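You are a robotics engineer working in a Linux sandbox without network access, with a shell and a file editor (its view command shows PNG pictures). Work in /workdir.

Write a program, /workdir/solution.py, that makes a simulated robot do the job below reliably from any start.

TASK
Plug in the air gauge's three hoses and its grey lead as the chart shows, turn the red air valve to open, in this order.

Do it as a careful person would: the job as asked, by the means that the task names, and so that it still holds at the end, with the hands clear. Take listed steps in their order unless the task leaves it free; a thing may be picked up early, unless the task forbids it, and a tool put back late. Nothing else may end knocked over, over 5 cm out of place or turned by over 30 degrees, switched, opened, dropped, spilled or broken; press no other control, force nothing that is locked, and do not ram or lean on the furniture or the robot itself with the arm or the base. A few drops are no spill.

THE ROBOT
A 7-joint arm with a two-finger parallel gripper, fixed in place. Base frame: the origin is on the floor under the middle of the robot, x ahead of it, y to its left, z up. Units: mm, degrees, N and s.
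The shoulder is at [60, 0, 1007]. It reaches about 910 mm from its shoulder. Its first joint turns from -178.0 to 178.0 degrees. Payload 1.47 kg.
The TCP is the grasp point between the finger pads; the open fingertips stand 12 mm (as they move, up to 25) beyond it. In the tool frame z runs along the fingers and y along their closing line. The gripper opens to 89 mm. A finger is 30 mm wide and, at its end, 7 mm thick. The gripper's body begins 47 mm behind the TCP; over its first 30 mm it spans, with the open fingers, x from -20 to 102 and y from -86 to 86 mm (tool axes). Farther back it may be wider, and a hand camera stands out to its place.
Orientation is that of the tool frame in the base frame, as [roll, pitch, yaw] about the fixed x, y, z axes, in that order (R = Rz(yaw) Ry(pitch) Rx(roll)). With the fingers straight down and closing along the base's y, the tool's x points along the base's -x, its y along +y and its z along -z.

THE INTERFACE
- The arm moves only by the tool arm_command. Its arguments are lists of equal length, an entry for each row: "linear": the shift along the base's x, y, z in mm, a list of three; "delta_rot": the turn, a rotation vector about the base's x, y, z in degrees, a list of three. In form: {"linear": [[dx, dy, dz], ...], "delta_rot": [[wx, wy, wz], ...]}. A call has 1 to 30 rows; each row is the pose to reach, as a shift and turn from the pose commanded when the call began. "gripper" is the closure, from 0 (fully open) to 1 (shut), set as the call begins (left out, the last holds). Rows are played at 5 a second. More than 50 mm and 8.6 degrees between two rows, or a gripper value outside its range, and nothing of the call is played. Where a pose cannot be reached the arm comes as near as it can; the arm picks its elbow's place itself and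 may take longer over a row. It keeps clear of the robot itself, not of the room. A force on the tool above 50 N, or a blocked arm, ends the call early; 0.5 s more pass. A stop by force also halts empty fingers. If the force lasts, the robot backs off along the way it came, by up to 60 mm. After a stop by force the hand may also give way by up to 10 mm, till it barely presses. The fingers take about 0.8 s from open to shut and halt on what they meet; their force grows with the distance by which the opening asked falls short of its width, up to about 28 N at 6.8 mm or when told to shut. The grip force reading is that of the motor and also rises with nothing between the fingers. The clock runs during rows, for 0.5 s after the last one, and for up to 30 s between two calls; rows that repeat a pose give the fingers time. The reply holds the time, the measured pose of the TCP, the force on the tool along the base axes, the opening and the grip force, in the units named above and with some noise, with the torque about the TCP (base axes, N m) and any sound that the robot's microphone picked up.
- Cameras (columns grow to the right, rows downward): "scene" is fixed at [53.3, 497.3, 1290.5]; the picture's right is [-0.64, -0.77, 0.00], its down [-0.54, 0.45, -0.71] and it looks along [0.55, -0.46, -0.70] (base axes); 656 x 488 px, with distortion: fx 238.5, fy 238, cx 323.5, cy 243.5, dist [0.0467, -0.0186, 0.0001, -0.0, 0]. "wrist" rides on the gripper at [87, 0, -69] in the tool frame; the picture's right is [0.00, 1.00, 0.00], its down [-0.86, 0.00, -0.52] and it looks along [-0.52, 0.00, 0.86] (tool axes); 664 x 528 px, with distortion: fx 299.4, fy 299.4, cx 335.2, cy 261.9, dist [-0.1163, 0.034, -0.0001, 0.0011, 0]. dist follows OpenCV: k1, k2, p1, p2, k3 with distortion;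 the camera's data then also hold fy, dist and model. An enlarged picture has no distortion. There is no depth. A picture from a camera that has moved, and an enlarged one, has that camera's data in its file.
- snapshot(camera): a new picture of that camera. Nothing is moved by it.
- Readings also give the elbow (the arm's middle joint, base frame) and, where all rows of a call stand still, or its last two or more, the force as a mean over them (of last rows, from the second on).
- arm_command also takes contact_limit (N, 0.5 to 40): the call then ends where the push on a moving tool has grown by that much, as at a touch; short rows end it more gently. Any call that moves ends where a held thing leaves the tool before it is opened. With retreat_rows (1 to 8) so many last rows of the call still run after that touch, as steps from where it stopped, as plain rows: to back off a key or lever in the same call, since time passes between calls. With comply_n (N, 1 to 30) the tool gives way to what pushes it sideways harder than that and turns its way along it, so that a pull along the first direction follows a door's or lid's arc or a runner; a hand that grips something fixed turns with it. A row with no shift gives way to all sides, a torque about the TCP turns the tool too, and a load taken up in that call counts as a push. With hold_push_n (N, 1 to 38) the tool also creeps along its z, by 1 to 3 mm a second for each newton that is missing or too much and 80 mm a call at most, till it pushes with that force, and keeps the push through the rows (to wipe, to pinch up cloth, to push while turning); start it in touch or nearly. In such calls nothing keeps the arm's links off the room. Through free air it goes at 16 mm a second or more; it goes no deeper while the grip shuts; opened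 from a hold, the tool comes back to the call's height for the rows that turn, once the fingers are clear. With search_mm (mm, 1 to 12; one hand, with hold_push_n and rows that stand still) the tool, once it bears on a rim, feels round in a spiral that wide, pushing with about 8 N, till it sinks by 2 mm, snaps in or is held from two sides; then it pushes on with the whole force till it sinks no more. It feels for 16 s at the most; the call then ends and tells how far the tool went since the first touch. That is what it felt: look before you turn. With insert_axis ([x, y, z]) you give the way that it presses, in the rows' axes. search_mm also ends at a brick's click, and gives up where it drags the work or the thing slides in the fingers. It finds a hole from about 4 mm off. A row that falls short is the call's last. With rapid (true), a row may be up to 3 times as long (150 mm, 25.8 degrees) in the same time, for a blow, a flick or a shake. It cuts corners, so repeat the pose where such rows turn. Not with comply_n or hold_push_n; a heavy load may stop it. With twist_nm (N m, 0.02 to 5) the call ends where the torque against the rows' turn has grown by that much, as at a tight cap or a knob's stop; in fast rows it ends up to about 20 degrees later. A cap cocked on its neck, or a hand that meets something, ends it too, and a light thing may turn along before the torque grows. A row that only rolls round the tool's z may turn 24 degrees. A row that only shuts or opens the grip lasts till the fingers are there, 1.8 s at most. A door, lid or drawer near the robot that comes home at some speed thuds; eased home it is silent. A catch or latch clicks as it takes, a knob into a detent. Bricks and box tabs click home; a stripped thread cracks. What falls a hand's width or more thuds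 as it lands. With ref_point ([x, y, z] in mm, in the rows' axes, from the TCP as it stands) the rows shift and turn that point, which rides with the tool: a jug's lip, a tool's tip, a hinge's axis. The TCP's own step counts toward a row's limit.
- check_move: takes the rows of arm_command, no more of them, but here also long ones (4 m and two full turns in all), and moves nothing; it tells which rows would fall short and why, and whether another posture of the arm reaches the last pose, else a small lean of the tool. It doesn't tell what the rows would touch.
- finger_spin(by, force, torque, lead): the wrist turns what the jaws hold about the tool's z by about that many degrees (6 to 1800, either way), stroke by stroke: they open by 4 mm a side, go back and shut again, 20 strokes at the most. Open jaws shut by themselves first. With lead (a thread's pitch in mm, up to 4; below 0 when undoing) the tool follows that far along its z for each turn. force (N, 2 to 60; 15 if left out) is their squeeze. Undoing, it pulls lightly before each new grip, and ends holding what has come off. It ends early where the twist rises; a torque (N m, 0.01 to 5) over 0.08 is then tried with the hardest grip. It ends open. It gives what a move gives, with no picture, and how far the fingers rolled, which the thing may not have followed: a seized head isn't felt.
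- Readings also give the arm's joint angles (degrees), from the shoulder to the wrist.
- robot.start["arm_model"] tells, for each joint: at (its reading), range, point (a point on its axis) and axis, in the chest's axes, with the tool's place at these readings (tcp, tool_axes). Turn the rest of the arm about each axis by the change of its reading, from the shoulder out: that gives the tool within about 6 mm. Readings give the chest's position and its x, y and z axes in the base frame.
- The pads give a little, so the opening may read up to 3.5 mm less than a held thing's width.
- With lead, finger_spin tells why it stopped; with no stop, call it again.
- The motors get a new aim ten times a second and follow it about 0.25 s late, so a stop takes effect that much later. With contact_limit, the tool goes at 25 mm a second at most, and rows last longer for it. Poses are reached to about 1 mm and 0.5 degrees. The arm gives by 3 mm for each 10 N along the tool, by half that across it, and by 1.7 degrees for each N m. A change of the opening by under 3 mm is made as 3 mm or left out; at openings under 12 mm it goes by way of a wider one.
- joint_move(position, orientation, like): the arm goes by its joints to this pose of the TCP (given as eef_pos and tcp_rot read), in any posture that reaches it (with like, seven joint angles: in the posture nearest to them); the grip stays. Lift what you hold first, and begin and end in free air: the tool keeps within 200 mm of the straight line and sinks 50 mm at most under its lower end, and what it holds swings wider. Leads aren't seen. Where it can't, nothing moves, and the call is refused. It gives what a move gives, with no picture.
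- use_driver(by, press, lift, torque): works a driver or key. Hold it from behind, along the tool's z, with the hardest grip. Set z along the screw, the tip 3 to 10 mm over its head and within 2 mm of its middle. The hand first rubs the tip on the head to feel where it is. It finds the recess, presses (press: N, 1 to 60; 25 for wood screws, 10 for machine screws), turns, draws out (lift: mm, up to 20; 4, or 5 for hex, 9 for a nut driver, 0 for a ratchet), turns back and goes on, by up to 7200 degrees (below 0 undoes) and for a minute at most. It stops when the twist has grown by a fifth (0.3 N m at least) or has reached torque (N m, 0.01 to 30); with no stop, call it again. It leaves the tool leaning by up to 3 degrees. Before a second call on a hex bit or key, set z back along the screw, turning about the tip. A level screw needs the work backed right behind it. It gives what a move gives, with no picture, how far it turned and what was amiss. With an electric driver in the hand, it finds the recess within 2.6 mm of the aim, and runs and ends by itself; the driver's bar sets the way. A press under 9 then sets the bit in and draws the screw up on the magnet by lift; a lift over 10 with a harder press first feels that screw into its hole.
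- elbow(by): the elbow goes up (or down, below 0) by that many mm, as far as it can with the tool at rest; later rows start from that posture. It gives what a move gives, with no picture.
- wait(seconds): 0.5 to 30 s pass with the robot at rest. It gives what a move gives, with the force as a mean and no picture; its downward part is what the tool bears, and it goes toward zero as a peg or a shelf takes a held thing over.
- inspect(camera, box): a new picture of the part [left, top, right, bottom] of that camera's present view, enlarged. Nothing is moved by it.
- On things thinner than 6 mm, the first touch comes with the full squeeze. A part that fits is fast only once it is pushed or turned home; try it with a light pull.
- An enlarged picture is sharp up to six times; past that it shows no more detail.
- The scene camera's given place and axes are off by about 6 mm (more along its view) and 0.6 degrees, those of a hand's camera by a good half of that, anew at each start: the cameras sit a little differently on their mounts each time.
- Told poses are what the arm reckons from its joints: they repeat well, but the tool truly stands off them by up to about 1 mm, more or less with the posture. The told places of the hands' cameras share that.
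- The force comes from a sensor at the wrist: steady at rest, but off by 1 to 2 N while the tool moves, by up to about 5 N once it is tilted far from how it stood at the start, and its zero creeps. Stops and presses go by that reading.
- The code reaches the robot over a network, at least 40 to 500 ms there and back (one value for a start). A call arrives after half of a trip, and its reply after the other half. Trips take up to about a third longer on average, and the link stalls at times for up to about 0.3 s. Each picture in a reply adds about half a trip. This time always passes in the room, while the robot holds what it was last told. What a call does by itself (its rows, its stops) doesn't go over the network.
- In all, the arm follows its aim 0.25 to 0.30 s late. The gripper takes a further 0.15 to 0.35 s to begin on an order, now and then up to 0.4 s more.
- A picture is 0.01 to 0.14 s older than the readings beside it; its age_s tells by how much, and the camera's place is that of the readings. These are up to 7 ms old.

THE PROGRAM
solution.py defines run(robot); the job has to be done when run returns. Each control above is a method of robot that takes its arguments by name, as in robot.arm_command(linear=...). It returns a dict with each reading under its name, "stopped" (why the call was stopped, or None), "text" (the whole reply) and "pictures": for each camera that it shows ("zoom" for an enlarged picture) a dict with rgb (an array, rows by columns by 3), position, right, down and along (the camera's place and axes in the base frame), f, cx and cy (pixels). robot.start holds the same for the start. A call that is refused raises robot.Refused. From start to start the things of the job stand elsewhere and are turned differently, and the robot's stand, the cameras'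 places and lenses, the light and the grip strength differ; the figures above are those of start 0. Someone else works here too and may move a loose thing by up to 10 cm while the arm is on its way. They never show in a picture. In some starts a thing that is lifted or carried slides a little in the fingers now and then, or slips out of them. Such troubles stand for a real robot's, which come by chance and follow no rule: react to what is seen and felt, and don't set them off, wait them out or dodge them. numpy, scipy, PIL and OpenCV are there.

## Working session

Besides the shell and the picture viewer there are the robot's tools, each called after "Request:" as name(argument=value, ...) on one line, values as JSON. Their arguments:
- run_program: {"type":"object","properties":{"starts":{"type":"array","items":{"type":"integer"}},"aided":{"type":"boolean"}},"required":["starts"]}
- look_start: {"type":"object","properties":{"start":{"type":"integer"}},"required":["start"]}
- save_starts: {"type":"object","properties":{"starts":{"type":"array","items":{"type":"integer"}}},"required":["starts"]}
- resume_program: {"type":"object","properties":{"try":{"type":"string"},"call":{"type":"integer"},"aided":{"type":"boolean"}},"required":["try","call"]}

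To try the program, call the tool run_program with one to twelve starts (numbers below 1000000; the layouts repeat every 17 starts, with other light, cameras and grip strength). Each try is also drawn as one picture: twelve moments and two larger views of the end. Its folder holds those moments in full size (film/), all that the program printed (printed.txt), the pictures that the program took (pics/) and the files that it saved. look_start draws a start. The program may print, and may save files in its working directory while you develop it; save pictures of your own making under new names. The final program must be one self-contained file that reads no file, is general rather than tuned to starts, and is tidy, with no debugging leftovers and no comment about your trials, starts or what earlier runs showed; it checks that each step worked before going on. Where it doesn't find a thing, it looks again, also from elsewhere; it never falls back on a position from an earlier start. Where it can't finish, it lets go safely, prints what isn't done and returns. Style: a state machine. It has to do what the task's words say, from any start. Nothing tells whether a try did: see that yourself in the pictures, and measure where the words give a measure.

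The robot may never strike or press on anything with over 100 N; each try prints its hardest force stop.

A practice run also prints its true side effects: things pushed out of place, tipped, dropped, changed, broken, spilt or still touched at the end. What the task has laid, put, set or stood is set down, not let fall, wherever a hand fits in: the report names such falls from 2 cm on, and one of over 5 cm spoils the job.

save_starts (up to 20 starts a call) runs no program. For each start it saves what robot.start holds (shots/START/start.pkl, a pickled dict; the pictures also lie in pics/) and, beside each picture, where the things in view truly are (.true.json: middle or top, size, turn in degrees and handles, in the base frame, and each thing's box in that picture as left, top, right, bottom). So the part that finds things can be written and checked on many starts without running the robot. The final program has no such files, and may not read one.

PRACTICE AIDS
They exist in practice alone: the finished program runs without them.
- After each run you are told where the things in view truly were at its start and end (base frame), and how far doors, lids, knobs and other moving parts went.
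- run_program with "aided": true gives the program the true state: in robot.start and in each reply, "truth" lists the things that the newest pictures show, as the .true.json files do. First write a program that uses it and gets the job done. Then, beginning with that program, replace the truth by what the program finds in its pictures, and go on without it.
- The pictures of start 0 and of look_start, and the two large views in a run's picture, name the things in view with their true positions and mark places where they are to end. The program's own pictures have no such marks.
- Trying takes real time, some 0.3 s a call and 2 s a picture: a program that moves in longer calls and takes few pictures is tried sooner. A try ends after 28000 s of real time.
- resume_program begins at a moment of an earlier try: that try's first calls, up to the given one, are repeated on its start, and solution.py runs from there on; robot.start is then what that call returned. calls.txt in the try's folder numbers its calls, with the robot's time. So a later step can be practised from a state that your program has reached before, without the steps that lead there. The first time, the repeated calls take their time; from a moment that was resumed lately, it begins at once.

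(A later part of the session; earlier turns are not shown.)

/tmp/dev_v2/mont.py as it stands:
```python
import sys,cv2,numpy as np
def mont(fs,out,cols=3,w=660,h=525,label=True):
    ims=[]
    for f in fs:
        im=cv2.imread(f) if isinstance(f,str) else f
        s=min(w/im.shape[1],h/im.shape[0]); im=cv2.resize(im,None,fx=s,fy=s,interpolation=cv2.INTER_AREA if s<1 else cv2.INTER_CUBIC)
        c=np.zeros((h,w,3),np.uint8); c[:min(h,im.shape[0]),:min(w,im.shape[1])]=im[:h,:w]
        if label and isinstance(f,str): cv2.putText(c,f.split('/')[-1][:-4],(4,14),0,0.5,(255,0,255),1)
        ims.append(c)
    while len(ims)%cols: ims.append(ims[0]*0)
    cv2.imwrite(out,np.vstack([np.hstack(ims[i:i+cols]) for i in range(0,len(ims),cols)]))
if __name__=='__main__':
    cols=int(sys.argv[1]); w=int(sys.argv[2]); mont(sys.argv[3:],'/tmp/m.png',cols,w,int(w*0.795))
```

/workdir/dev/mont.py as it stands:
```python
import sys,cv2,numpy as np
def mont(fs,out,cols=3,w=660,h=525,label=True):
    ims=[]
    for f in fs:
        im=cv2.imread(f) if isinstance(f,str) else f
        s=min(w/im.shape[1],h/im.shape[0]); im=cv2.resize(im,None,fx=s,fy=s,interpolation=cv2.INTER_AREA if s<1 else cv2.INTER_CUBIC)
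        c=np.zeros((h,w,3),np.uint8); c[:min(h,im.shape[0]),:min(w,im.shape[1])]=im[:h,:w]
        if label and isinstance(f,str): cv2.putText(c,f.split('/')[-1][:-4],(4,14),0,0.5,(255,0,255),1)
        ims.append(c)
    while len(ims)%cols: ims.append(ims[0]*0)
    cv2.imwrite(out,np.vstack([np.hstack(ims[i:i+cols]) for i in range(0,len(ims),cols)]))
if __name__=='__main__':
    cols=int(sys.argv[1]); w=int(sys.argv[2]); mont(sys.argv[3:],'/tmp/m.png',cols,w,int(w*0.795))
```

Request:
run_program(starts=[100,101,102,103,104,105,106,107,108,109,110,111])

```text
start 100: the program ran to its end; ended at 886 s after 532 calls; force stops 0; side effects: none; picture: runs/028_start100/film.png
truly, at the start (base frame, mm): blue hose middle [263.0, 331.0, 743.0]; blue hose plug middle [30.0, 326.0, 747.0], turned 91.0 degrees; blue hose plug middle [497.0, 335.0, 747.0], turned 91.0 degrees; red hose middle [163.0, 433.0, 745.0]; red hose plug middle [-66.0, 386.0, 747.0], turned 99.0 degrees; red hose plug middle [387.0, 501.0, 748.0], turned 110.0 degrees; yellow hose middle [481.0, 455.0, 743.0]; yellow hose plug middle [256.0, 399.0, 747.0], turned 97.0 degrees; yellow hose plug middle [705.0, 512.0, 747.0], turned 97.0 degrees; grey lead middle [482.0, 441.0, 745.0]; grey lead plug middle [252.0, 482.0, 747.0], turned 83.0 degrees; grey lead plug middle [714.0, 424.0, 747.0], turned 96.0 degrees; red air valve middle [74.0, 612.0, 825.0], turned to 0.0 degrees (shut 0.0, open 90.0)
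truly, at the end (base frame, mm): blue hose middle [169.0, 387.0, 760.0]; blue hose plug middle [75.0, 503.0, 780.0], turned 1.0 degrees; blue hose plug middle [268.0, 503.0, 780.0], turned -180.0 degrees; red hose middle [247.0, 385.0, 758.0]; red hose plug middle [176.0, 503.0, 780.0], turned 1.0 degrees; red hose plug middle [323.0, 503.0, 780.0], turned -180.0 degrees; yellow hose middle [441.0, 391.0, 766.0]; yellow hose plug middle [432.0, 503.0, 780.0], turned -1.0 degrees; yellow hose plug middle [525.0, 503.0, 780.0], turned 180.0 degrees; grey lead middle [500.0, 395.0, 759.0]; grey lead plug middle [378.0, 503.0, 780.0], turned 0.0 degrees; grey lead plug middle [625.0, 502.0, 780.0], turned -179.0 degrees; red air valve middle [76.0, 612.0, 825.0], turned to 90.0 degrees (shut 0.0, open 90.0)
truly, parts that move: red air valve turns from 0 (shut) to 90 (open) degrees: 0 at the start, 0 to 90 on the way, 90 at the end
take_aim: the plug sits badly in the fingers
all is plugged in and the air is on

start 101: the program ran to its end; ended at 715 s after 423 calls; force stops 0; side effects: none; picture: runs/028_start101/film.png
truly, at the start (base frame, mm): blue hose middle [366.0, -139.0, 743.0]; blue hose plug middle [365.0, 95.0, 747.0], turned 0.0 degrees; blue hose plug middle [367.0, -373.0, 747.0], turned 0.0 degrees; red hose middle [452.0, -174.0, 743.0]; red hose plug middle [421.0, 58.0, 747.0], turned 8.0 degrees; red hose plug middle [483.0, -406.0, 747.0], turned 8.0 degrees; yellow hose middle [424.0, -471.0, 743.0]; yellow hose plug middle [433.0, -237.0, 747.0], turned -2.0 degrees; grey lead middle [399.0, -338.0, 743.0]; grey lead plug middle [400.0, -104.0, 747.0], turned 0.0 degrees; red air valve middle [612.0, 26.0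, 825.0], turned to 0.0 degrees (shut 0.0, open 90.0)
truly, at the end (base frame, mm): blue hose middle [387.0, -68.0, 761.0]; blue hose plug middle [503.0, 25.0, 780.0], turned -91.0 degrees; blue hose plug middle [503.0, -167.0, 780.0], turned 90.0 degrees; red hose middle [385.0, -147.0, 759.0]; red hose plug middle [503.0, -75.0, 780.0], turned -90.0 degrees; red hose plug middle [503.0, -222.0, 780.0], turned 90.0 degrees; yellow hose middle [381.0, -379.0, 759.0]; yellow hose plug middle [503.0, -332.0, 780.0], turned -91.0 degrees; yellow hose plug middle [503.0, -425.0, 780.0], turned 90.0 degrees; grey lead middle [394.0, -399.0, 765.0]; grey lead plug middle [503.0, -277.0, 780.0], turned -90.0 degrees; grey lead plug middle [503.0, -525.0, 780.0], turned 90.0 degrees; red air valve middle [612.0, 24.0, 825.0], turned to 90.0 degrees (shut 0.0, open 90.0)
truly, parts that move: red air valve turns from 0 (shut) to 90 (open) degrees: 0 at the start, 0 to 90 on the way, 90 at the end
all is plugged in and the air is on

start 102: the program ran to its end; ended at 664 s after 431 calls; force stops 0; side effects: none; picture: runs/028_start102/film.png
truly, at the start (base frame, mm): blue hose middle [295.0, 239.0, 743.0]; blue hose plug middle [105.0, 375.0, 747.0], turned 54.0 degrees; blue hose plug middle [485.0, 102.0, 747.0], turned 54.0 degrees; red hose middle [492.0, 210.0, 743.0]; red hose plug middle [320.0, 369.0, 747.0], turned 47.0 degrees; red hose plug middle [663.0, 51.0, 747.0], turned 47.0 degrees; yellow hose middle [607.0, -53.0, 743.0]; yellow hose plug middle [431.0, 101.0, 747.0], turned 49.0 degrees; yellow hose plug middle [783.0, -207.0, 747.0], turned 49.0 degrees; grey lead middle [562.0, 106.0, 743.0]; grey lead plug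 middle [398.0, 273.0, 747.0], turned 44.0 degrees; grey lead plug middle [726.0, -61.0, 747.0], turned 44.0 degrees; red air valve middle [450.0, 486.0, 825.0], turned to 0.0 degrees (shut 0.0, open 90.0)
truly, at the end (base frame, mm): blue hose middle [357.0, 260.0, 760.0]; blue hose plug middle [373.0, 409.0, 780.0], turned -45.0 degrees; blue hose plug middle [509.0, 272.0, 780.0], turned 135.0 degrees; red hose middle [412.0, 204.0, 759.0]; red hose plug middle [444.0, 338.0, 780.0], turned -45.0 degrees; red hose plug middle [548.0, 234.0, 780.0], turned 135.0 degrees; yellow hose middle [565.0, 44.0, 760.0]; yellow hose plug middle [626.0, 156.0, 780.0], turned -45.0 degrees; yellow hose plug middle [692.0, 90.0, 780.0], turned 135.0 degrees; grey lead middle [597.0, 33.0, 759.0]; grey lead plug middle [587.0, 195.0, 780.0], turned -45.0 degrees; grey lead plug middle [762.0, 20.0, 780.0], turned 135.0 degrees; red air valve middle [451.0, 485.0, 825.0], turned to 90.0 degrees (shut 0.0, open 90.0)
truly, parts that move: red air valve turns from 0 (shut) to 90 (open) degrees: 0 at the start, 0 to 90 on the way, 90 at the end
all is plugged in and the air is on

start 103: the program ran to its end; ended at 748 s after 478 calls; force stops 0; side effects: none; picture: runs/028_start103/film.png
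truly, at the start (base frame, mm): blue hose middle [370.0, -171.0, 743.0]; blue hose plug middle [359.0, 63.0, 747.0], turned 3.0 degrees; blue hose plug middle [381.0, -405.0, 747.0], turned 3.0 degrees; red hose middle [424.0, -129.0, 743.0]; red hose plug middle [397.0, 103.0, 747.0], turned 6.0 degrees; red hose plug middle [449.0, -362.0, 747.0], turned 6.0 degrees; yellow hose middle [319.0, -400.0, 743.0]; yellow hose plug middle [309.0, -166.0, 747.0], turned 2.0 degrees; yellow hose plug middle [329.0, -634.0, 747.0], turned 2.0 degrees; grey lead middle [443.0, -470.0, 745.0]; grey lead plug middle [460.0, -239.0, 748.0], turned -12.0 degrees; grey lead plug middle [445.0, -704.0, 747.0], turned 1.0 degrees; red air valve middle [612.0, 26.0, 825.0], turned to 0.0 degrees (shut 0.0, open 90.0)
truly, at the end (base frame, mm): blue hose middle [387.0, -69.0, 761.0]; blue hose plug middle [503.0, 25.0, 780.0], turned -90.0 degrees; blue hose plug middle [503.0, -168.0, 780.0], turned 90.0 degrees; red hose middle [385.0, -149.0, 759.0]; red hose plug middle [503.0, -75.0, 780.0], turned -90.0 degrees; red hose plug middle [503.0, -223.0, 780.0], turned 90.0 degrees; yellow hose middle [381.0, -369.0, 760.0]; yellow hose plug middle [503.0, -332.0, 780.0], turned -90.0 degrees; yellow hose plug middle [503.0, -425.0, 780.0], turned 90.0 degrees; grey lead middle [395.0, -400.0, 758.0]; grey lead plug middle [503.0, -278.0, 780.0], turned -90.0 degrees; grey lead plug middle [503.0, -525.0, 780.0], turned 91.0 degrees; red air valve middle [612.0, 24.0, 825.0], turned to 90.0 degrees (shut 0.0, open 90.0)
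truly, parts that move: red air valve turns from 0 (shut) to 90 (open) degrees: 0 at the start, 0 to 90 on the way, 90 at the end
all is plugged in and the air is on

start 104: the program ran to its end; ended at 821 s after 481 calls; force stops 0; side effects: none; picture: runs/028_start104/film.png
truly, at the start (base frame, mm): blue hose middle [359.0, -95.0, 743.0]; blue hose plug middle [364.0, 139.0, 747.0], turned -1.0 degrees; blue hose plug middle [355.0, -329.0, 747.0], turned -1.0 degrees; red hose middle [436.0, -99.0, 743.0]; red hose plug middle [445.0, 135.0, 747.0], turned -2.0 degrees; red hose plug middle [425.0, -333.0, 747.0], turned -2.0 degrees; yellow hose middle [304.0, -325.0, 743.0]; yellow hose plug middle [280.0, -92.0, 747.0], turned 6.0 degrees; yellow hose plug middle [327.0, -558.0, 747.0], turned 6.0 degrees; grey lead middle [376.0, -438.0, 743.0]; grey lead plug middle [391.0, -204.0, 747.0], turned -4.0 degrees; grey lead plug middle [361.0, -671.0, 747.0], turned -4.0 degrees; red air valve middle [612.0, 26.0, 825.0], turned to 0.0 degrees (shut 0.0, open 90.0)
truly, at the end (base frame, mm): blue hose middle [387.0, -68.0, 761.0]; blue hose plug middle [503.0, 25.0, 780.0], turned -90.0 degrees; blue hose plug middle [503.0, -167.0, 780.0], turned 90.0 degrees; red hose middle [384.0, -151.0, 758.0]; red hose plug middle [503.0, -75.0, 780.0], turned -90.0 degrees; red hose plug middle [503.0, -222.0, 780.0], turned 90.0 degrees; yellow hose middle [381.0, -368.0, 761.0]; yellow hose plug middle [503.0, -332.0, 780.0], turned -90.0 degrees; yellow hose plug middle [503.0, -425.0, 780.0], turned 90.0 degrees; grey lead middle [395.0, -399.0, 759.0]; grey lead plug middle [503.0, -277.0, 780.0], turned -90.0 degrees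; grey lead plug middle [503.0, -525.0, 780.0], turned 90.0 degrees; red air valve middle [612.0, 24.0, 825.0], turned to 90.0 degrees (shut 0.0, open 90.0)
truly, parts that move: red air valve turns from 0 (shut) to 90 (open) degrees: 0 at the start, 0 to 90 on the way, 90 at the end
all is plugged in and the air is on

start 105: the program ran to its end; ended at 769 s after 474 calls; force stops 0; side effects: none; picture: runs/028_start105/film.png
truly, at the start (base frame, mm): blue hose middle [441.0, 168.0, 743.0]; blue hose plug middle [271.0, 328.0, 747.0], turned 47.0 degrees; blue hose plug middle [611.0, 7.0, 747.0], turned 47.0 degrees; red hose middle [405.0, 329.0, 743.0]; red hose plug middle [219.0, 470.0, 747.0], turned 53.0 degrees; red hose plug middle [591.0, 187.0, 747.0], turned 53.0 degrees; yellow hose middle [572.0, -52.0, 743.0]; yellow hose plug middle [417.0, 123.0, 747.0], turned 42.0 degrees; yellow hose plug middle [728.0, -227.0, 747.0], turned 42.0 degrees; grey lead middle [689.0, 23.0, 743.0]; grey lead plug middle [495.0, 153.0, 747.0], turned 56.0 degrees; grey lead plug middle [884.0, -107.0, 747.0], turned 56.0 degrees; red air valve middle [450.0, 486.0, 825.0], turned to 0.0 degrees (shut 0.0, open 90.0)
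truly, at the end (base frame, mm): blue hose middle [357.0, 260.0, 760.0]; blue hose plug middle [373.0, 409.0, 780.0], turned -45.0 degrees; blue hose plug middle [509.0, 272.0, 780.0], turned 135.0 degrees; red hose middle [411.0, 204.0, 758.0]; red hose plug middle [444.0, 338.0, 780.0], turned -46.0 degrees; red hose plug middle [548.0, 234.0, 780.0], turned 135.0 degrees; yellow hose middle [565.0, 44.0, 760.0]; yellow hose plug middle [626.0, 156.0, 780.0], turned -45.0 degrees; yellow hose plug middle [692.0, 90.0, 780.0], turned 136.0 degrees; grey lead middle [597.0, 32.0, 759.0]; grey lead plug middle [587.0, 195.0, 780.0], turned -45.0 degrees; grey lead plug middle [762.0, 20.0, 780.0], turned 135.0 degrees; red air valve middle [451.0, 485.0, 825.0], turned to 90.0 degrees (shut 0.0, open 90.0)
truly, parts that move: red air valve turns from 0 (shut) to 90 (open) degrees: 0 at the start, 0 to 90 on the way, 90 at the end
all is plugged in and the air is on

start 106: the program ran to its end; ended at 695 s after 451 calls; force stops 0; side effects: none; picture: runs/028_start106/film.png
truly, at the start (base frame, mm): blue hose middle [98.0, 338.0, 743.0]; blue hose plug middle [-134.0, 308.0, 747.0], turned 97.0 degrees; blue hose plug middle [330.0, 368.0, 747.0], turned 97.0 degrees; red hose middle [220.0, 450.0, 743.0]; red hose plug middle [-14.0, 455.0, 747.0], turned 89.0 degrees; red hose plug middle [454.0, 444.0, 747.0], turned 89.0 degrees; yellow hose middle [386.0, 392.0, 743.0]; yellow hose plug middle [153.0, 399.0, 747.0], turned 84.0 degrees; yellow hose plug middle [618.0, 385.0, 747.0], turned 83.0 degrees; grey lead middle [495.0, 389.0, 745.0]; grey lead plug middle [280.0, 470.0, 748.0], turned 58.0 degrees; grey lead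 plug middle [726.0, 367.0, 747.0], turned 92.0 degrees; red air valve middle [24.0, 612.0, 825.0], turned to 0.0 degrees (shut 0.0, open 90.0)
truly, at the end (base frame, mm): blue hose middle [120.0, 387.0, 760.0]; blue hose plug middle [26.0, 503.0, 780.0], turned 1.0 degrees; blue hose plug middle [218.0, 503.0, 780.0], turned 180.0 degrees; red hose middle [198.0, 385.0, 758.0]; red hose plug middle [125.0, 503.0, 780.0], turned 0.0 degrees; red hose plug middle [273.0, 503.0, 780.0], turned -179.0 degrees; yellow hose middle [418.0, 381.0, 760.0]; yellow hose plug middle [383.0, 503.0, 780.0], turned 0.0 degrees; yellow hose plug middle [475.0, 503.0, 780.0], turned 180.0 degrees; grey lead middle [450.0, 393.0, 760.0]; grey lead plug middle [328.0, 503.0, 780.0], turned -1.0 degrees; grey lead plug middle [575.0, 503.0, 780.0], turned -179.0 degrees; red air valve middle [26.0, 612.0, 825.0], turned to 90.0 degrees (shut 0.0, open 90.0)
truly, parts that move: red air valve turns from 0 (shut) to 90 (open) degrees: 0 at the start, 0 to 90 on the way, 90 at the end
shift: the hold is out of reach
all is plugged in and the air is on

start 107: the program ran to its end; ended at 889 s after 560 calls; force stops 0; side effects: none; picture: runs/028_start107/film.png
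truly, at the start (base frame, mm): blue hose middle [355.0, 249.0, 743.0]; blue hose plug middle [168.0, 390.0, 747.0], turned 52.0 degrees; blue hose plug middle [547.0, 114.0, 747.0], turned 53.0 degrees; red hose middle [410.0, 340.0, 743.0]; red hose plug middle [234.0, 494.0, 747.0], turned 49.0 degrees; red hose plug middle [585.0, 185.0, 747.0], turned 49.0 degrees; yellow hose middle [557.0, 81.0, 743.0]; yellow hose plug middle [432.0, 279.0, 747.0], turned 32.0 degrees; yellow hose plug middle [682.0, -117.0, 747.0], turned 32.0 degrees; grey lead middle [644.0, 34.0, 743.0]; grey lead plug middle [495.0, 214.0, 747.0], turned 40.0 degrees; grey lead plug middle [794.0, -146.0, 747.0], turned 40.0 degrees; red air valve middle [485.0, 522.0, 825.0], turned to 0.0 degrees (shut 0.0, open 90.0)
truly, at the end (base frame, mm): blue hose middle [393.0, 296.0, 761.0]; blue hose plug middle [409.0, 444.0, 780.0], turned -45.0 degrees; blue hose plug middle [545.0, 308.0, 780.0], turned 135.0 degrees; red hose middle [447.0, 239.0, 759.0]; red hose plug middle [479.0, 373.0, 780.0], turned -46.0 degrees; red hose plug middle [584.0, 269.0, 780.0], turned 135.0 degrees; yellow hose middle [612.0, 67.0, 777.0]; yellow hose plug middle [661.0, 191.0, 780.0], turned -45.0 degrees; yellow hose plug middle [727.0, 126.0, 780.0], turned -45.0 degrees; grey lead middle [633.0, 67.0, 759.0]; grey lead plug middle [622.0, 230.0, 780.0], turned -45.0 degrees; grey lead plug middle [797.0, 55.0, 780.0], turned 135.0 degrees; red air valve middle [486.0, 520.0, 825.0], turned to 90.0 degrees (shut 0.0, open 90.0)
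truly, parts that move: red air valve turns from 0 (shut) to 90 (open) degrees: 0 at the start, 0 to 90 on the way, 90 at the end
all is plugged in and the air is on

start 108: the program ran to its end; ended at 838 s after 486 calls; force stops 0; side effects: none; picture: runs/028_start108/film.png
truly, at the start (base frame, mm): blue hose middle [216.0, 534.0, 743.0]; blue hose plug middle [-17.0, 531.0, 747.0], turned 89.0 degrees; blue hose plug middle [450.0, 552.0, 747.0], turned 97.0 degrees; red hose middle [78.0, 480.0, 743.0]; red hose plug middle [-156.0, 462.0, 747.0], turned 94.0 degrees; red hose plug middle [311.0, 497.0, 747.0], turned 94.0 degrees; yellow hose middle [533.0, 396.0, 743.0]; yellow hose plug middle [299.0, 386.0, 747.0], turned 92.0 degrees; yellow hose plug middle [767.0, 406.0, 747.0], turned 92.0 degrees; grey lead middle [452.0, 511.0, 743.0]; grey lead plug middle [223.0, 461.0, 747.0], turned 102.0 degrees; grey lead plug middle [681.0, 560.0, 747.0], turned 102.0 degrees; red air valve middle [24.0, 662.0, 825.0], turned to 0.0 degrees (shut 0.0, open 90.0)
truly, at the end (base frame, mm): blue hose middle [121.0, 437.0, 760.0]; blue hose plug middle [25.0, 553.0, 780.0], turned 1.0 degrees; blue hose plug middle [218.0, 553.0, 780.0], turned -180.0 degrees; red hose middle [199.0, 434.0, 760.0]; red hose plug middle [125.0, 553.0, 780.0], turned 0.0 degrees; red hose plug middle [273.0, 553.0, 780.0], turned -180.0 degrees; yellow hose middle [417.0, 431.0, 760.0]; yellow hose plug middle [383.0, 553.0, 780.0], turned 0.0 degrees; yellow hose plug middle [475.0, 553.0, 780.0], turned 180.0 degrees; grey lead middle [448.0, 445.0, 758.0]; grey lead plug middle [328.0, 553.0, 780.0], turned 0.0 degrees; grey lead plug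 middle [575.0, 552.0, 780.0], turned 180.0 degrees; red air valve middle [26.0, 662.0, 825.0], turned to 90.0 degrees (shut 0.0, open 90.0)
truly, parts that move: red air valve turns from 0 (shut) to 90 (open) degrees: 0 at the start, 0 to 90 on the way, 90 at the end
all is plugged in and the air is on

start 109: the program ran to its end; ended at 104 s after 45 calls; force stops 0; side effects: none; picture: runs/028_start109/film.png
truly, at the start (base frame, mm): blue hose middle [432.0, 176.0, 743.0]; blue hose plug middle [265.0, 340.0, 747.0], turned 46.0 degrees; blue hose plug middle [599.0, 12.0, 747.0], turned 46.0 degrees; red hose middle [429.0, 314.0, 743.0]; red hose plug middle [268.0, 484.0, 747.0], turned 43.0 degrees; red hose plug middle [589.0, 143.0, 747.0], turned 43.0 degrees; yellow hose middle [605.0, -77.0, 743.0]; yellow hose plug middle [428.0, 76.0, 747.0], turned 49.0 degrees; yellow hose plug middle [782.0, -230.0, 747.0], turned 49.0 degrees; grey lead middle [671.0, 61.0, 743.0]; grey lead plug middle [466.0, 172.0, 747.0], turned 61.0 degrees; grey lead plug middle [877.0, -51.0, 747.0], turned 61.0 degrees; red air valve middle [450.0, 486.0, 825.0], turned to 0.0 degrees (shut 0.0, open 90.0)
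truly, at the end (base frame, mm): blue hose middle [432.0, 176.0, 743.0]; blue hose plug middle [599.0, 12.0, 747.0], turned 46.0 degrees; red hose middle [429.0, 314.0, 743.0]; red hose plug middle [268.0, 484.0, 747.0], turned 43.0 degrees; red hose plug middle [589.0, 143.0, 747.0], turned 43.0 degrees; yellow hose middle [605.0, -77.0, 743.0]; yellow hose plug middle [782.0, -230.0, 747.0], turned 49.0 degrees; grey lead middle [671.0, 61.0, 743.0]; grey lead plug middle [877.0, -51.0, 747.0], turned 61.0 degrees; red air valve middle [450.0, 486.0, 825.0], turned to 0.0 degrees (shut 0.0, open 90.0); connection chart middle [815.0, 389.0, 918.0], turned -63.0 degrees
truly, parts that move: red air valve turns from 0 (shut) to 90 (open) degrees: 0 at the start, 0 to 0 on the way, 0 at the end
not done: no plug is home in supply OUT
not done: no plug is home in ring gauge IN
not done: no plug is home in readout AIR
not done: no plug is home in readout A
not done: no plug is home in readout KEY
not done: no plug is home in readout B
not done: no plug is home in bore gauge IN
not done: no plug is home in palm button IN
not done: the air valve is not open

start 110: the program ran to its end; ended at 862 s after 535 calls; force stops 0; side effects: none; picture: runs/028_start110/film.png
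truly, at the start (base frame, mm): blue hose middle [120.0, 391.0, 743.0]; blue hose plug middle [-113.0, 412.0, 747.0], turned 85.0 degrees; blue hose plug middle [353.0, 370.0, 747.0], turned 85.0 degrees; red hose middle [151.0, 475.0, 743.0]; red hose plug middle [-78.0, 524.0, 747.0], turned 78.0 degrees; red hose plug middle [377.0, 414.0, 748.0], turned 70.0 degrees; yellow hose middle [544.0, 338.0, 743.0]; yellow hose plug middle [311.0, 316.0, 747.0], turned 95.0 degrees; yellow hose plug middle [777.0, 359.0, 747.0], turned 95.0 degrees; grey lead middle [387.0, 435.0, 743.0]; grey lead plug middle [154.0, 410.0, 747.0], turned 96.0 degrees; grey lead plug middle [619.0, 458.0, 747.0], turned 96.0 degrees; red air valve middle [74.0, 612.0, 825.0], turned to 0.0 degrees (shut 0.0, open 90.0)
truly, at the end (base frame, mm): blue hose middle [169.0, 387.0, 760.0]; blue hose plug middle [75.0, 503.0, 780.0], turned 0.0 degrees; blue hose plug middle [268.0, 503.0, 780.0], turned -180.0 degrees; red hose middle [247.0, 385.0, 759.0]; red hose plug middle [175.0, 503.0, 780.0], turned 0.0 degrees; red hose plug middle [323.0, 503.0, 780.0], turned -180.0 degrees; yellow hose middle [467.0, 381.0, 761.0]; yellow hose plug middle [433.0, 503.0, 780.0], turned 0.0 degrees; yellow hose plug middle [525.0, 503.0, 780.0], turned -180.0 degrees; grey lead middle [486.0, 404.0, 759.0]; grey lead plug middle [377.0, 503.0, 780.0], turned -1.0 degrees; grey lead plug middle [625.0, 503.0, 780.0], turned 179.0 degrees; red air valve middle [76.0, 612.0, 825.0], turned to 90.0 degrees (shut 0.0, open 90.0)
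truly, parts that move: red air valve turns from 0 (shut) to 90 (open) degrees: 0 at the start, 0 to 90 on the way, 90 at the end
carry: stopped on the way to the socket
carry: stopped on the way to the socket
all is plugged in and the air is on

start 111: the program ran to its end; ended at 806 s after 438 calls; force stops 0; side effects: none; picture: runs/028_start111/film.png
truly, at the start (base frame, mm): blue hose middle [235.0, 409.0, 743.0]; blue hose plug middle [2.0, 394.0, 747.0], turned 94.0 degrees; blue hose plug middle [469.0, 424.0, 747.0], turned 94.0 degrees; red hose middle [10.0, 538.0, 743.0]; red hose plug middle [-219.0, 587.0, 747.0], turned 78.0 degrees; red hose plug middle [238.0, 488.0, 747.0], turned 78.0 degrees; yellow hose middle [577.0, 481.0, 743.0]; yellow hose plug middle [348.0, 533.0, 747.0], turned 77.0 degrees; yellow hose plug middle [805.0, 428.0, 747.0], turned 77.0 degrees; grey lead middle [372.0, 470.0, 743.0]; grey lead plug middle [139.0, 482.0, 747.0], turned 87.0 degrees; grey lead plug middle [606.0, 456.0, 747.0], turned 87.0 degrees; red air valve middle [24.0, 662.0, 825.0], turned to 0.0 degrees (shut 0.0, open 90.0)
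truly, at the end (base frame, mm): blue hose middle [119.0, 436.0, 761.0]; blue hose plug middle [25.0, 553.0, 780.0], turned 0.0 degrees; blue hose plug middle [218.0, 553.0, 780.0], turned -180.0 degrees; red hose middle [195.0, 435.0, 759.0]; red hose plug middle [125.0, 553.0, 780.0], turned 0.0 degrees; red hose plug middle [273.0, 553.0, 780.0], turned -180.0 degrees; yellow hose middle [406.0, 436.0, 760.0]; yellow hose plug middle [382.0, 553.0, 780.0], turned -1.0 degrees; yellow hose plug middle [475.0, 553.0, 780.0], turned -180.0 degrees; grey lead middle [449.0, 445.0, 758.0]; grey lead plug middle [327.0, 552.0, 780.0], turned 0.0 degrees; grey lead plug middle [575.0, 553.0, 780.0], turned -180.0 degrees; red air valve middle [26.0, 662.0, 825.0], turned to 90.0 degrees (shut 0.0, open 90.0)
truly, parts that move: red air valve turns from 0 (shut) to 90 (open) degrees: 0 at the start, 0 to 90 on the way, 90 at the end
all is plugged in and the air is on
```

```bash
cd /workdir; cut -c1-140 runs/028_start109/log.txt | head -24; ls runs/028_start109/pics | head -30; python3 dev/mont.py 3 520 $(ls runs/028_start109/pics/*.png | head -9)
```

```text
== find_bench
== survey
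  #1 t3 [200.2 -160.5 219.4] [90.1 9.8 0.1] F [-0.7 -0.3 -0.2] w 88.8  J [2 -6 19 135 10 43 -36] 
  #2 t7 [85.1 -102.6 101.9] [179.9 22.1 -18.1] F [0.1 -0.2 -0.3] w 88.8  J [7 16 23 134 45 30 -153] 
  #4 t12 [140.5 -140.7 93.5] [90.2 24.1 0.2] F [-0.0 -0.3 -0.1] w 88.8  J [15 10 22 146 67 2 -81] 
  #6 t17 [69.4 -112.1 100.2] [-0.3 20.1 14.0] F [-0.0 -0.3 0.3] w 88.8  J [122 34 -67 143 34 15 72] 
  #8 t21 [436.4 -102.4 108.2] [0.5 22.3 18.9] F [-5.0 -6.5 8.8] w 87.2  J [31 34 -22 115 37 6 24] 
  #10 t26 [499.4 -151.9 80.4] [89.1 41.8 -1.0] F [0.1 -0.2 0.3] w 88.8  J [-52 55 49 107 5 14 -78] 
  #12 t29 [329.7 -149.8 87.9] [90.0 34.1 0.2] F [0.2 -0.4 0.3] w 88.8  J [-49 36 53 136 10 -0 -66] 
  #14 t34 [398.2 -126.9 107.7] [160.0 14.9 -18.1] F [0.1 -0.4 -0.1] w 88.8  J [-45 45 50 108 -18 35 -113] 
== survey
  #16 t38 [200.0 -160.3 220.3] [89.9 10.2 0.1] F [0.8 0.2 -0.1] w 88.8  J [-4 -6 24 135 11 42 -37] 
  #17 t42 [99.7 -116.4 107.5] [180.1 21.9 -18.3] F [-0.1 0.1 0.1] w 88.8  J [6 13 21 136 45 32 -156] 
  #19 t47 [154.0 -155.5 101.2] [89.9 24.0 0.2] F [0.1 0.1 0.2] w 88.8  J [14 7 20 148 65 5 -80] 
  #21 t52 [84.3 -125.4 107.6] [0.0 19.9 13.9] F [0.4 -0.3 -0.3] w 88.8  J [122 28 -70 146 24 13 76] 
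  #23 t56 [448.8 -116.8 108.8] [0.3 22.3 18.2] F [0.9 -1.8 1.3] w 89.2  J [24 33 -17 116 25 5 32] 
  #25 t61 [513.8 -165.7 93.4] [89.8 41.6 -0.2] F [0.6 0.1 -0.1] w 88.8  J [-58 58 53 105 -9 19 -68] 
  #27 t64 [343.3 -164.1 95.0] [90.1 34.4 0.2] F [0.6 -0.3 0.1] w 88.8  J [-57 38 56 136 -6 2 -56] 
  #29 t68 [412.9 -140.8 114.3] [160.0 14.9 -18.1] F [0.0 -0.6 -0.3] w 88.8  J [-53 51 59 106 -30 40 -107] 
== survey
  #31 t74 [199.5 -160.3 220.3] [90.0 10.2 0.1] F [0.1 -0.3 0.1] w 88.8  J [2 -6 19 135 10 42 -36] 
  #32 t78 [114.3 -130.5 114.9] [180.1 21.9 -17.9] F [-0.0 -0.3 0.3] w 88.8  J [7 11 17 136 45 36 -157] 
  #34 t82 [167.5 -169.6 107.4] [89.8 23.9 -0.1] F [0.4 -0.0 0.0] w 88.8  J [13 4 17 150 64 7 -81] 
  #36 t87 [98.6 -139.7 114.7] [0.0 20.1 13.7] F [0.6 -0.0 -0.2] w 88.8  J [123 22 -77 150 4 11 89] 
000_scene.json
000_scene.png
000_wrist.json
000_wrist.png
004_wrist.json
004_wrist.png
006_wrist.json
006_wrist.png
009_wrist.json
009_wrist.png
012_wrist.json
012_wrist.png
014_wrist.json
014_wrist.png
017_wrist.json
017_wrist.png
020_wrist.json
020_wrist.png
024_wrist.json
024_wrist.png
026_wrist.json
026_wrist.png
029_wrist.json
029_wrist.png
032_wrist.json
032_wrist.png
034_wrist.json
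034_wrist.png
037_wrist.json
037_wrist.png
```

View /tmp/m.png

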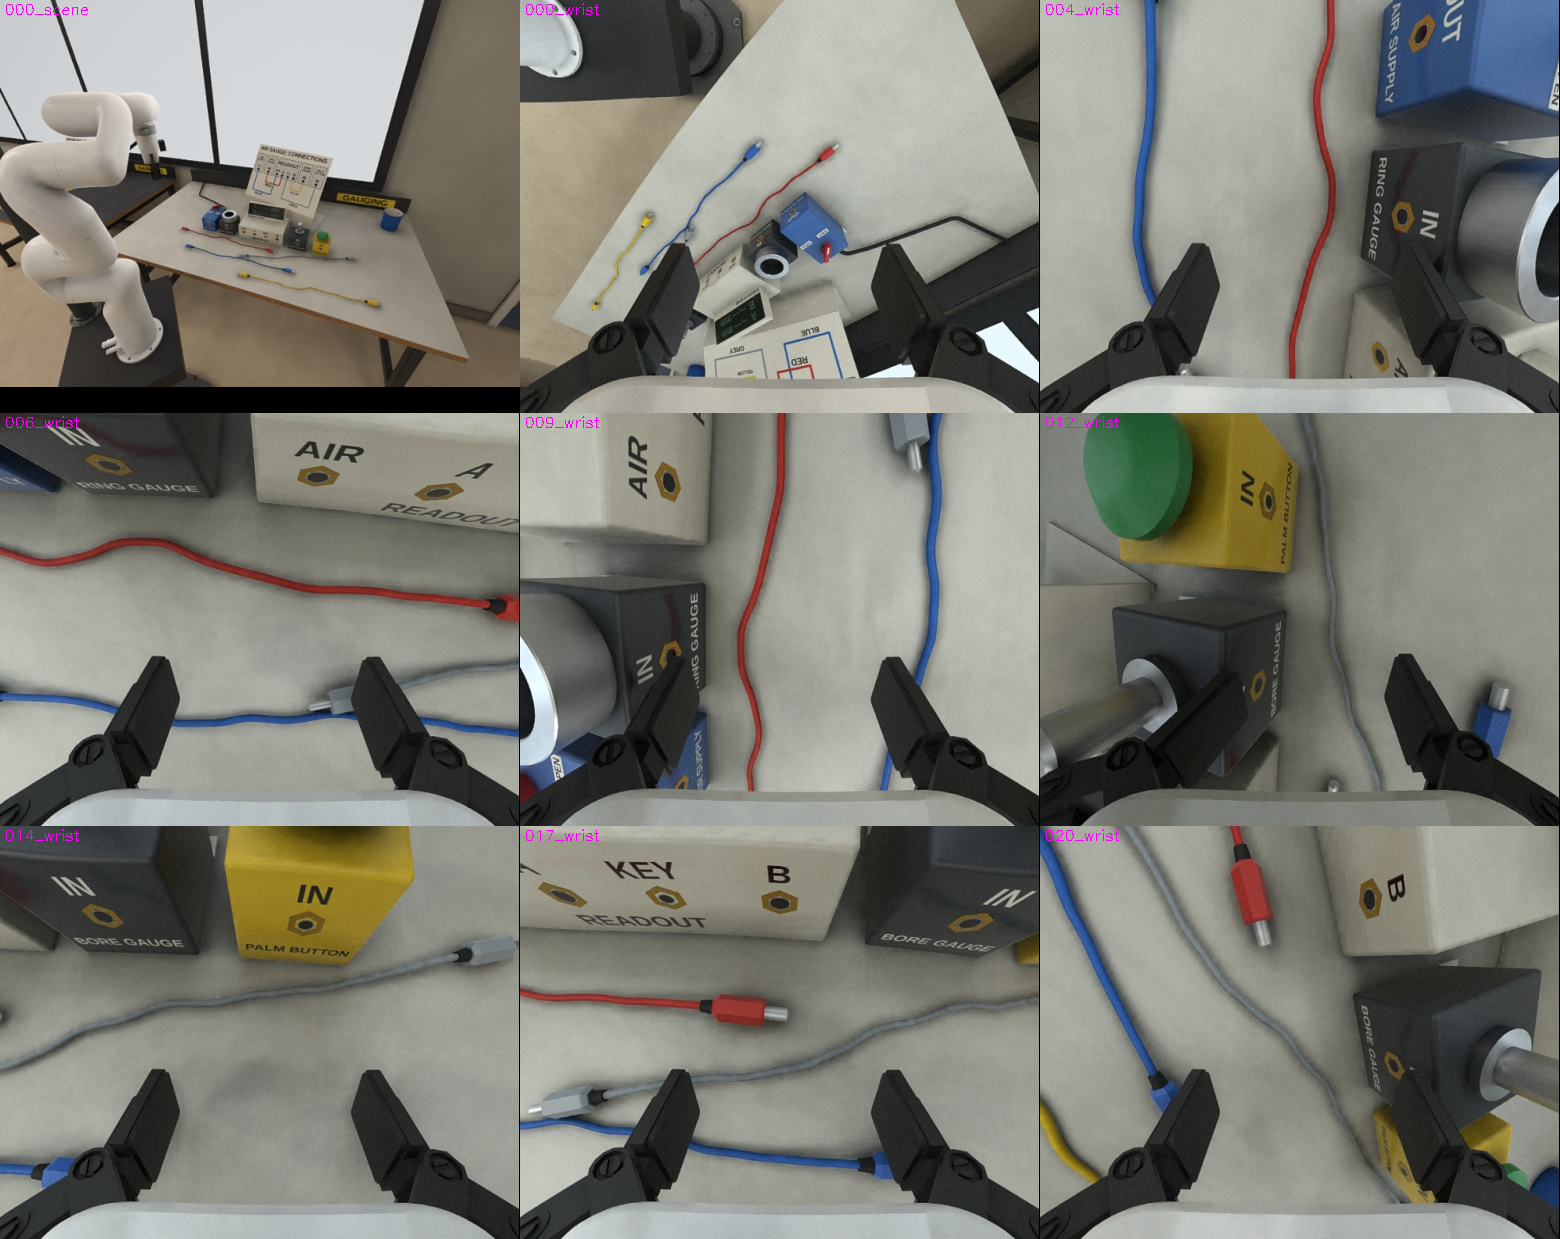

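Request:
save_starts(starts=[109,200,201,202,203,204,205,206,207,208,209,210,211,212,213,214,215,216,217,218])

```text
shots/109: start.pkl, pics/000_scene.true.json, pics/000_wrist.true.json
shots/200: start.pkl, pics/000_scene.true.json, pics/000_wrist.true.json
shots/201: start.pkl, pics/000_scene.true.json, pics/000_wrist.true.json
shots/202: start.pkl, pics/000_scene.true.json, pics/000_wrist.true.json
shots/203: start.pkl, pics/000_scene.true.json, pics/000_wrist.true.json
shots/204: start.pkl, pics/000_scene.true.json, pics/000_wrist.true.json
shots/205: start.pkl, pics/000_scene.true.json, pics/000_wrist.true.json
shots/206: start.pkl, pics/000_scene.true.json, pics/000_wrist.true.json
shots/207: start.pkl, pics/000_scene.true.json, pics/000_wrist.true.json
shots/208: start.pkl, pics/000_scene.true.json, pics/000_wrist.true.json
shots/209: start.pkl, pics/000_scene.true.json, pics/000_wrist.true.json
shots/210: start.pkl, pics/000_scene.true.json, pics/000_wrist.true.json
shots/211: start.pkl, pics/000_scene.true.json, pics/000_wrist.true.json
shots/212: start.pkl, pics/000_scene.true.json, pics/000_wrist.true.json
shots/213: start.pkl, pics/000_scene.true.json, pics/000_wrist.true.json
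shots/214: start.pkl, pics/000_scene.true.json, pics/000_wrist.true.json
shots/215: start.pkl, pics/000_scene.true.json, pics/000_wrist.true.json
shots/216: start.pkl, pics/000_scene.true.json, pics/000_wrist.true.json
shots/217: start.pkl, pics/000_scene.true.json, pics/000_wrist.true.json
shots/218: start.pkl, pics/000_scene.true.json, pics/000_wrist.true.json
```

```bash
cd /workdir && cat dev/t_row.py; cat dev/t_sock.py; sed -n 1,30p dev/cam.py; nproc
```

```text
import sys; sys.path.insert(0,'/workdir/dev')
from lib import *
import pickle,json,time
F=json.load(open('/workdir/dev/frames.json'))
for i in map(int,sys.argv[1:]) if len(sys.argv)>1 else range(17):
    s=pickle.load(open(f'/workdir/shots/{i}/start.pkl','rb'))
    t=time.time(); f,q=find_row(list(s['pictures'].values()))
    h,o=F[str(i%17)]; T=Frame([*o,740],h-90)
    print(i,round(q,2),np.round(T.from_base(f.to_base([[0,0,0],[550,0,0]]))-[[0,0,0],[550,0,0]]).tolist(),round(wrap(f.yaw-T.yaw),1),round(time.time()-t,1))
import sys; sys.path.insert(0,'/workdir/dev')
from lib import *
import pickle,json,time,glob
F=json.load(open('/workdir/dev/frames.json'))
ims=[]
for d in sys.argv[1:]:
    i=int(d.rstrip('/').split('start')[1]); D=pickle.load(open(d+'/data.pkl','rb'))
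    h,o=F[str(i%17)]; T=Frame([*o,740],h-90)
    pics=[p for k,p,*_ in D['pics'] if k=='survey']
    f,m=Frame(*D['frame']),np.zeros(6)
    for slack in (30,6,4):
        t=time.time(); f,m,n=fit_bench(pics,f,m,slack)
        print(i,n,np.round(T.from_base(f.to_base([[0,0,0],[550,0,0]]))-[[0,0,0],[550,0,0]],1).tolist(),np.round(m,2),round(time.time()-t,1))
    for p in pics:
        v=View(p,f,m); S=spot_sockets(v,4)
        print('   ',[(k[-5:],np.round((v.on_plane(px,1,0)[0]-[SOCKETS[k],0,40])[[0,2]],1).tolist()) for k,px in S.items()])
        if len(ims)<14: ims.append((v.sample(v.rgb*unhidden(v)[...,None],sheet((-40,0,72),(.4,0,0),(0,0,-.4),1580,150)))[...,::-1])
cv2.imwrite('/tmp/m.png',np.vstack(ims[:8]))
import json,cv2,numpy as np
def load(p):
    p=p[:-4] if p.endswith('.png') else p
    d=json.load(open(p+'.json'))
    for k in ['position','right','down','along']: d[k]=np.array(d[k],float)
    d['rgb']=cv2.imread(p+'.png')[:,:,::-1].copy()
    return d
def K(d): return np.array([[d['f'],0,d['cx']],[0,d.get('fy',d['f']),d['cy']],[0,0,1.]])
def Rm(d): return np.array([d['right'],d['down'],d['along']])
def ray(d,uv):
    uv=np.array(uv,float).reshape(-1,1,2)
    n=cv2.undistortPointsIter(uv,K(d),np.array(d.get('dist',[0]*5),float),None,None,(3,50,1e-9)).reshape(-1,2)
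    r=np.c_[n,np.ones(len(n))]@Rm(d); return r/np.linalg.norm(r,axis=1)[:,None]
def proj(d,P):
    c=(np.array(P,float).reshape(-1,3)-d['position'])@Rm(d).T
    return cv2.projectPoints(c,np.zeros(3),np.zeros(3),K(d),np.array(d.get('dist',[0]*5),float))[0].reshape(-1,2)
def onplane(d,uv,ax,v):
    r=ray(d,uv); t=(v-d['position'][ax])/r[:,ax]; return d['position']+r*t[:,None]
def tri(obs):
    A=np.zeros((3,3));b=np.zeros(3)
    for d,uv in obs:
        r=ray(d,uv)[0];M=np.eye(3)-np.outer(r,r);A+=M;b+=M@d['position']
    P=np.linalg.solve(A,b); return P,[np.round(proj(d,P)[0]-uv,1).tolist() for d,uv in obs]
def rect(d,o,u,v,w,h,res):
    gu,gv=np.meshgrid(np.arange(w)*res,np.arange(h)*res)
    P=np.array(o)+gu[...,None]*np.array(u)+gv[...,None]*np.array(v)
    m=proj(d,P.reshape(-1,3)).reshape(h,w,2).astype(np.float32)
    return cv2.remap(d['rgb'],m[...,0],m[...,1],cv2.INTER_CUBIC)
2
```

Request:
save_starts(starts=[219,220,221,222,223,224,225,226,227,228,229,230,231,232,233,234,235,236,237,238])

```text
shots/219: start.pkl, pics/000_scene.true.json, pics/000_wrist.true.json
shots/220: start.pkl, pics/000_scene.true.json, pics/000_wrist.true.json
shots/221: start.pkl, pics/000_scene.true.json, pics/000_wrist.true.json
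shots/222: start.pkl, pics/000_scene.true.json, pics/000_wrist.true.json
shots/223: start.pkl, pics/000_scene.true.json, pics/000_wrist.true.json
shots/224: start.pkl, pics/000_scene.true.json, pics/000_wrist.true.json
shots/225: start.pkl, pics/000_scene.true.json, pics/000_wrist.true.json
shots/226: start.pkl, pics/000_scene.true.json, pics/000_wrist.true.json
shots/227: start.pkl, pics/000_scene.true.json, pics/000_wrist.true.json
shots/228: start.pkl, pics/000_scene.true.json, pics/000_wrist.true.json
shots/229: start.pkl, pics/000_scene.true.json, pics/000_wrist.true.json
shots/230: start.pkl, pics/000_scene.true.json, pics/000_wrist.true.json
shots/231: start.pkl, pics/000_scene.true.json, pics/000_wrist.true.json
shots/232: start.pkl, pics/000_scene.true.json, pics/000_wrist.true.json
shots/233: start.pkl, pics/000_scene.true.json, pics/000_wrist.true.json
shots/234: start.pkl, pics/000_scene.true.json, pics/000_wrist.true.json
shots/235: start.pkl, pics/000_scene.true.json, pics/000_wrist.true.json
shots/236: start.pkl, pics/000_scene.true.json, pics/000_wrist.true.json
shots/237: start.pkl, pics/000_scene.true.json, pics/000_wrist.true.json
shots/238: start.pkl, pics/000_scene.true.json, pics/000_wrist.true.json
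```

Request:
save_starts(starts=[239,240,241,242,243,244,245,246,247,248,249,250,251,252,253,254,255,256,257,258])

```text
shots/239: start.pkl, pics/000_scene.true.json, pics/000_wrist.true.json
shots/240: start.pkl, pics/000_scene.true.json, pics/000_wrist.true.json
shots/241: start.pkl, pics/000_scene.true.json, pics/000_wrist.true.json
shots/242: start.pkl, pics/000_scene.true.json, pics/000_wrist.true.json
shots/243: start.pkl, pics/000_scene.true.json, pics/000_wrist.true.json
shots/244: start.pkl, pics/000_scene.true.json, pics/000_wrist.true.json
shots/245: start.pkl, pics/000_scene.true.json, pics/000_wrist.true.json
shots/246: start.pkl, pics/000_scene.true.json, pics/000_wrist.true.json
shots/247: start.pkl, pics/000_scene.true.json, pics/000_wrist.true.json
shots/248: start.pkl, pics/000_scene.true.json, pics/000_wrist.true.json
shots/249: start.pkl, pics/000_scene.true.json, pics/000_wrist.true.json
shots/250: start.pkl, pics/000_scene.true.json, pics/000_wrist.true.json
shots/251: start.pkl, pics/000_scene.true.json, pics/000_wrist.true.json
shots/252: start.pkl, pics/000_scene.true.json, pics/000_wrist.true.json
shots/253: start.pkl, pics/000_scene.true.json, pics/000_wrist.true.json
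shots/254: start.pkl, pics/000_scene.true.json, pics/000_wrist.true.json
shots/255: start.pkl, pics/000_scene.true.json, pics/000_wrist.true.json
shots/256: start.pkl, pics/000_scene.true.json, pics/000_wrist.true.json
shots/257: start.pkl, pics/000_scene.true.json, pics/000_wrist.true.json
shots/258: start.pkl, pics/000_scene.true.json, pics/000_wrist.true.json
```

```bash
cd /workdir && python3 dev/t_row.py 109 $(seq 200 258) | awk '{printf "%s | ", $0; if (NR%2==0) print ""}' | sed 's/\.0\b//g'
```

```text
109 0.84 [[27, 42, -70], [25, 84, -70]] 4.4 0.7 | 200 0.91 [[-4, 4, 6], [-4, 0, 6]] -0.4 0.7 | 
201 0.94 [[1, 13, -13], [1, 5, -13]] -0.9 0.7 | 202 0.93 [[1, 8, -8], [1, 5, -8]] -0.3 0.7 | 
203 0.94 [[2, 7, -9], [2, 1, -9]] -0.7 0.7 | 204 0.93 [[3, -14, 3], [3, -15, 3]] -0.1 0.7 | 
205 0.96 [[-10, 1, -8], [-11, -12, -8]] -1.3 0.7 | 206 0.92 [[0, 3, -4], [0, -5, -4]] -0.9 0.7 | 
207 0.9 [[-8, 8, -1], [-8, -8, -1]] -1.7 0.7 | 208 0.89 [[4, 7, -14], [4, 4, -14]] -0.3 0.7 | 
209 0.91 [[-1, 0, -9], [-1, 9, -9]] 0.9 0.7 | 210 0.96 [[-1, -6, -10], [-1, -2, -10]] 0.4 0.7 | 
211 0.94 [[-5, -16, 4], [-5, -12, 4]] 0.4 0.7 | 212 0.94 [[-9, -7, -4], [-9, -5, -4]] 0.3 0.7 | 
213 0.83 [[3, 16, -5], [3, -5, -5]] -2.2 0.7 | 214 0.95 [[8, 1, -12], [8, 0, -12]] -0 0.7 | 
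215 0.93 [[4, -6, -11], [4, -5, -11]] 0.2 0.7 | 216 0.96 [[6, -3, -14], [6, -3, -14]] -0 0.7 | 
217 0.99 [[9, -6, -11], [9, -2, -11]] 0.4 0.8 | 218 0.88 [[2, 8, -7], [2, -4, -7]] -1.3 0.8 | 
219 0.94 [[4, -1, -6], [4, -3, -6]] -0.1 0.7 | 220 0.92 [[3, -2, 3], [2, -10, 3]] -0.8 0.7 | 
221 0.87 [[5, -2, -5], [5, -2, -5]] 0 0.7 | 222 0.98 [[1, -9, 2], [1, -9, 2]] 0.1 0.7 | 
223 0.87 [[-7, -13, 7], [-7, -22, 7]] -0.9 0.8 | 224 0.87 [[4, 4, -15], [4, -0, -15]] -0.4 0.8 | 
225 0.99 [[5, 5, -9], [5, -0, -9]] -0.5 0.8 | 226 0.96 [[3, -1, -4], [3, -5, -4]] -0.4 0.8 | 
227 0.98 [[4, 0, -12], [4, -0, -12]] -0.1 0.8 | 228 0.89 [[-2, 4, -6], [-2, -2, -6]] -0.7 0.8 | 
229 0.92 [[2, -4, -9], [2, -4, -9]] 0.1 0.8 | 230 0.93 [[4, 3, -10], [4, -5, -10]] -0.8 0.7 | 
231 0.89 [[0, 8, -18], [0, 5, -18]] -0.3 0.7 | 232 0.88 [[-4, 4, -7], [-4, -4, -7]] -0.8 0.7 | 
233 0.92 [[2, 4, -14], [2, -3, -14]] -0.7 0.7 | 234 0.92 [[2, 8, -2], [2, 1, -2]] -0.7 0.6 | 
235 0.95 [[-3, 5, -15], [-3, 2, -15]] -0.3 0.7 | 236 0.89 [[5, -10, -13], [5, 0, -13]] 1 0.6 | 
237 0.89 [[-3, 2, -13], [-3, -13, -13]] -1.6 0.7 | 238 0.93 [[-6, 3, -3], [-6, -6, -3]] -1 0.7 | 
239 0.93 [[0, 5, -12], [0, 2, -12]] -0.3 0.8 | 240 0.96 [[-4, 5, -8], [-4, -2, -8]] -0.7 0.8 | 
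241 0.85 [[-8, 3, -2], [-8, -12, -2]] -1.6 0.8 | 242 0.89 [[-2, -1, -17], [-2, -4, -17]] -0.3 0.7 | 
243 0.94 [[5, 7, -11], [4, -6, -11]] -1.4 0.7 | 244 0.92 [[5, 6, -15], [5, 6, -15]] -0.1 0.7 | 
245 0.96 [[0, -1, -1], [0, -7, -1]] -0.6 0.7 | 246 0.94 [[1, -6, -6], [1, -1, -6]] 0.5 0.7 | 
247 0.99 [[2, -10, -6], [2, -9, -6]] 0.1 0.7 | 248 0.98 [[10, 5, 5], [10, -2, 5]] -0.8 0.7 | 
249 0.95 [[1, 9, -8], [1, 4, -8]] -0.6 0.7 | 250 0.93 [[9, 6, -21], [9, 5, -21]] -0.1 0.6 | 
251 0.95 [[-6, 4, -13], [-6, -5, -13]] -0.9 0.7 | 252 0.83 [[-2, -17, 1], [-2, 3, 1]] 2.1 0.7 | 
253 0.94 [[2, 0, -8], [2, -1, -8]] -0.1 0.7 | 254 0.91 [[-7, 4, -7], [-7, 1, -7]] -0.3 0.7 | 
255 0.87 [[-5, -10, -3], [-5, -6, -3]] 0.4 0.7 | 256 0.93 [[-2, 6, -9], [-2, -6, -9]] -1.2 0.7 | 
257 0.94 [[-1, -9, -1], [-1, -4, -1]] 0.5 0.7 | 258 0.93 [[3, -10, -6], [3, -8, -6]] 0.3 0.7 | 
```

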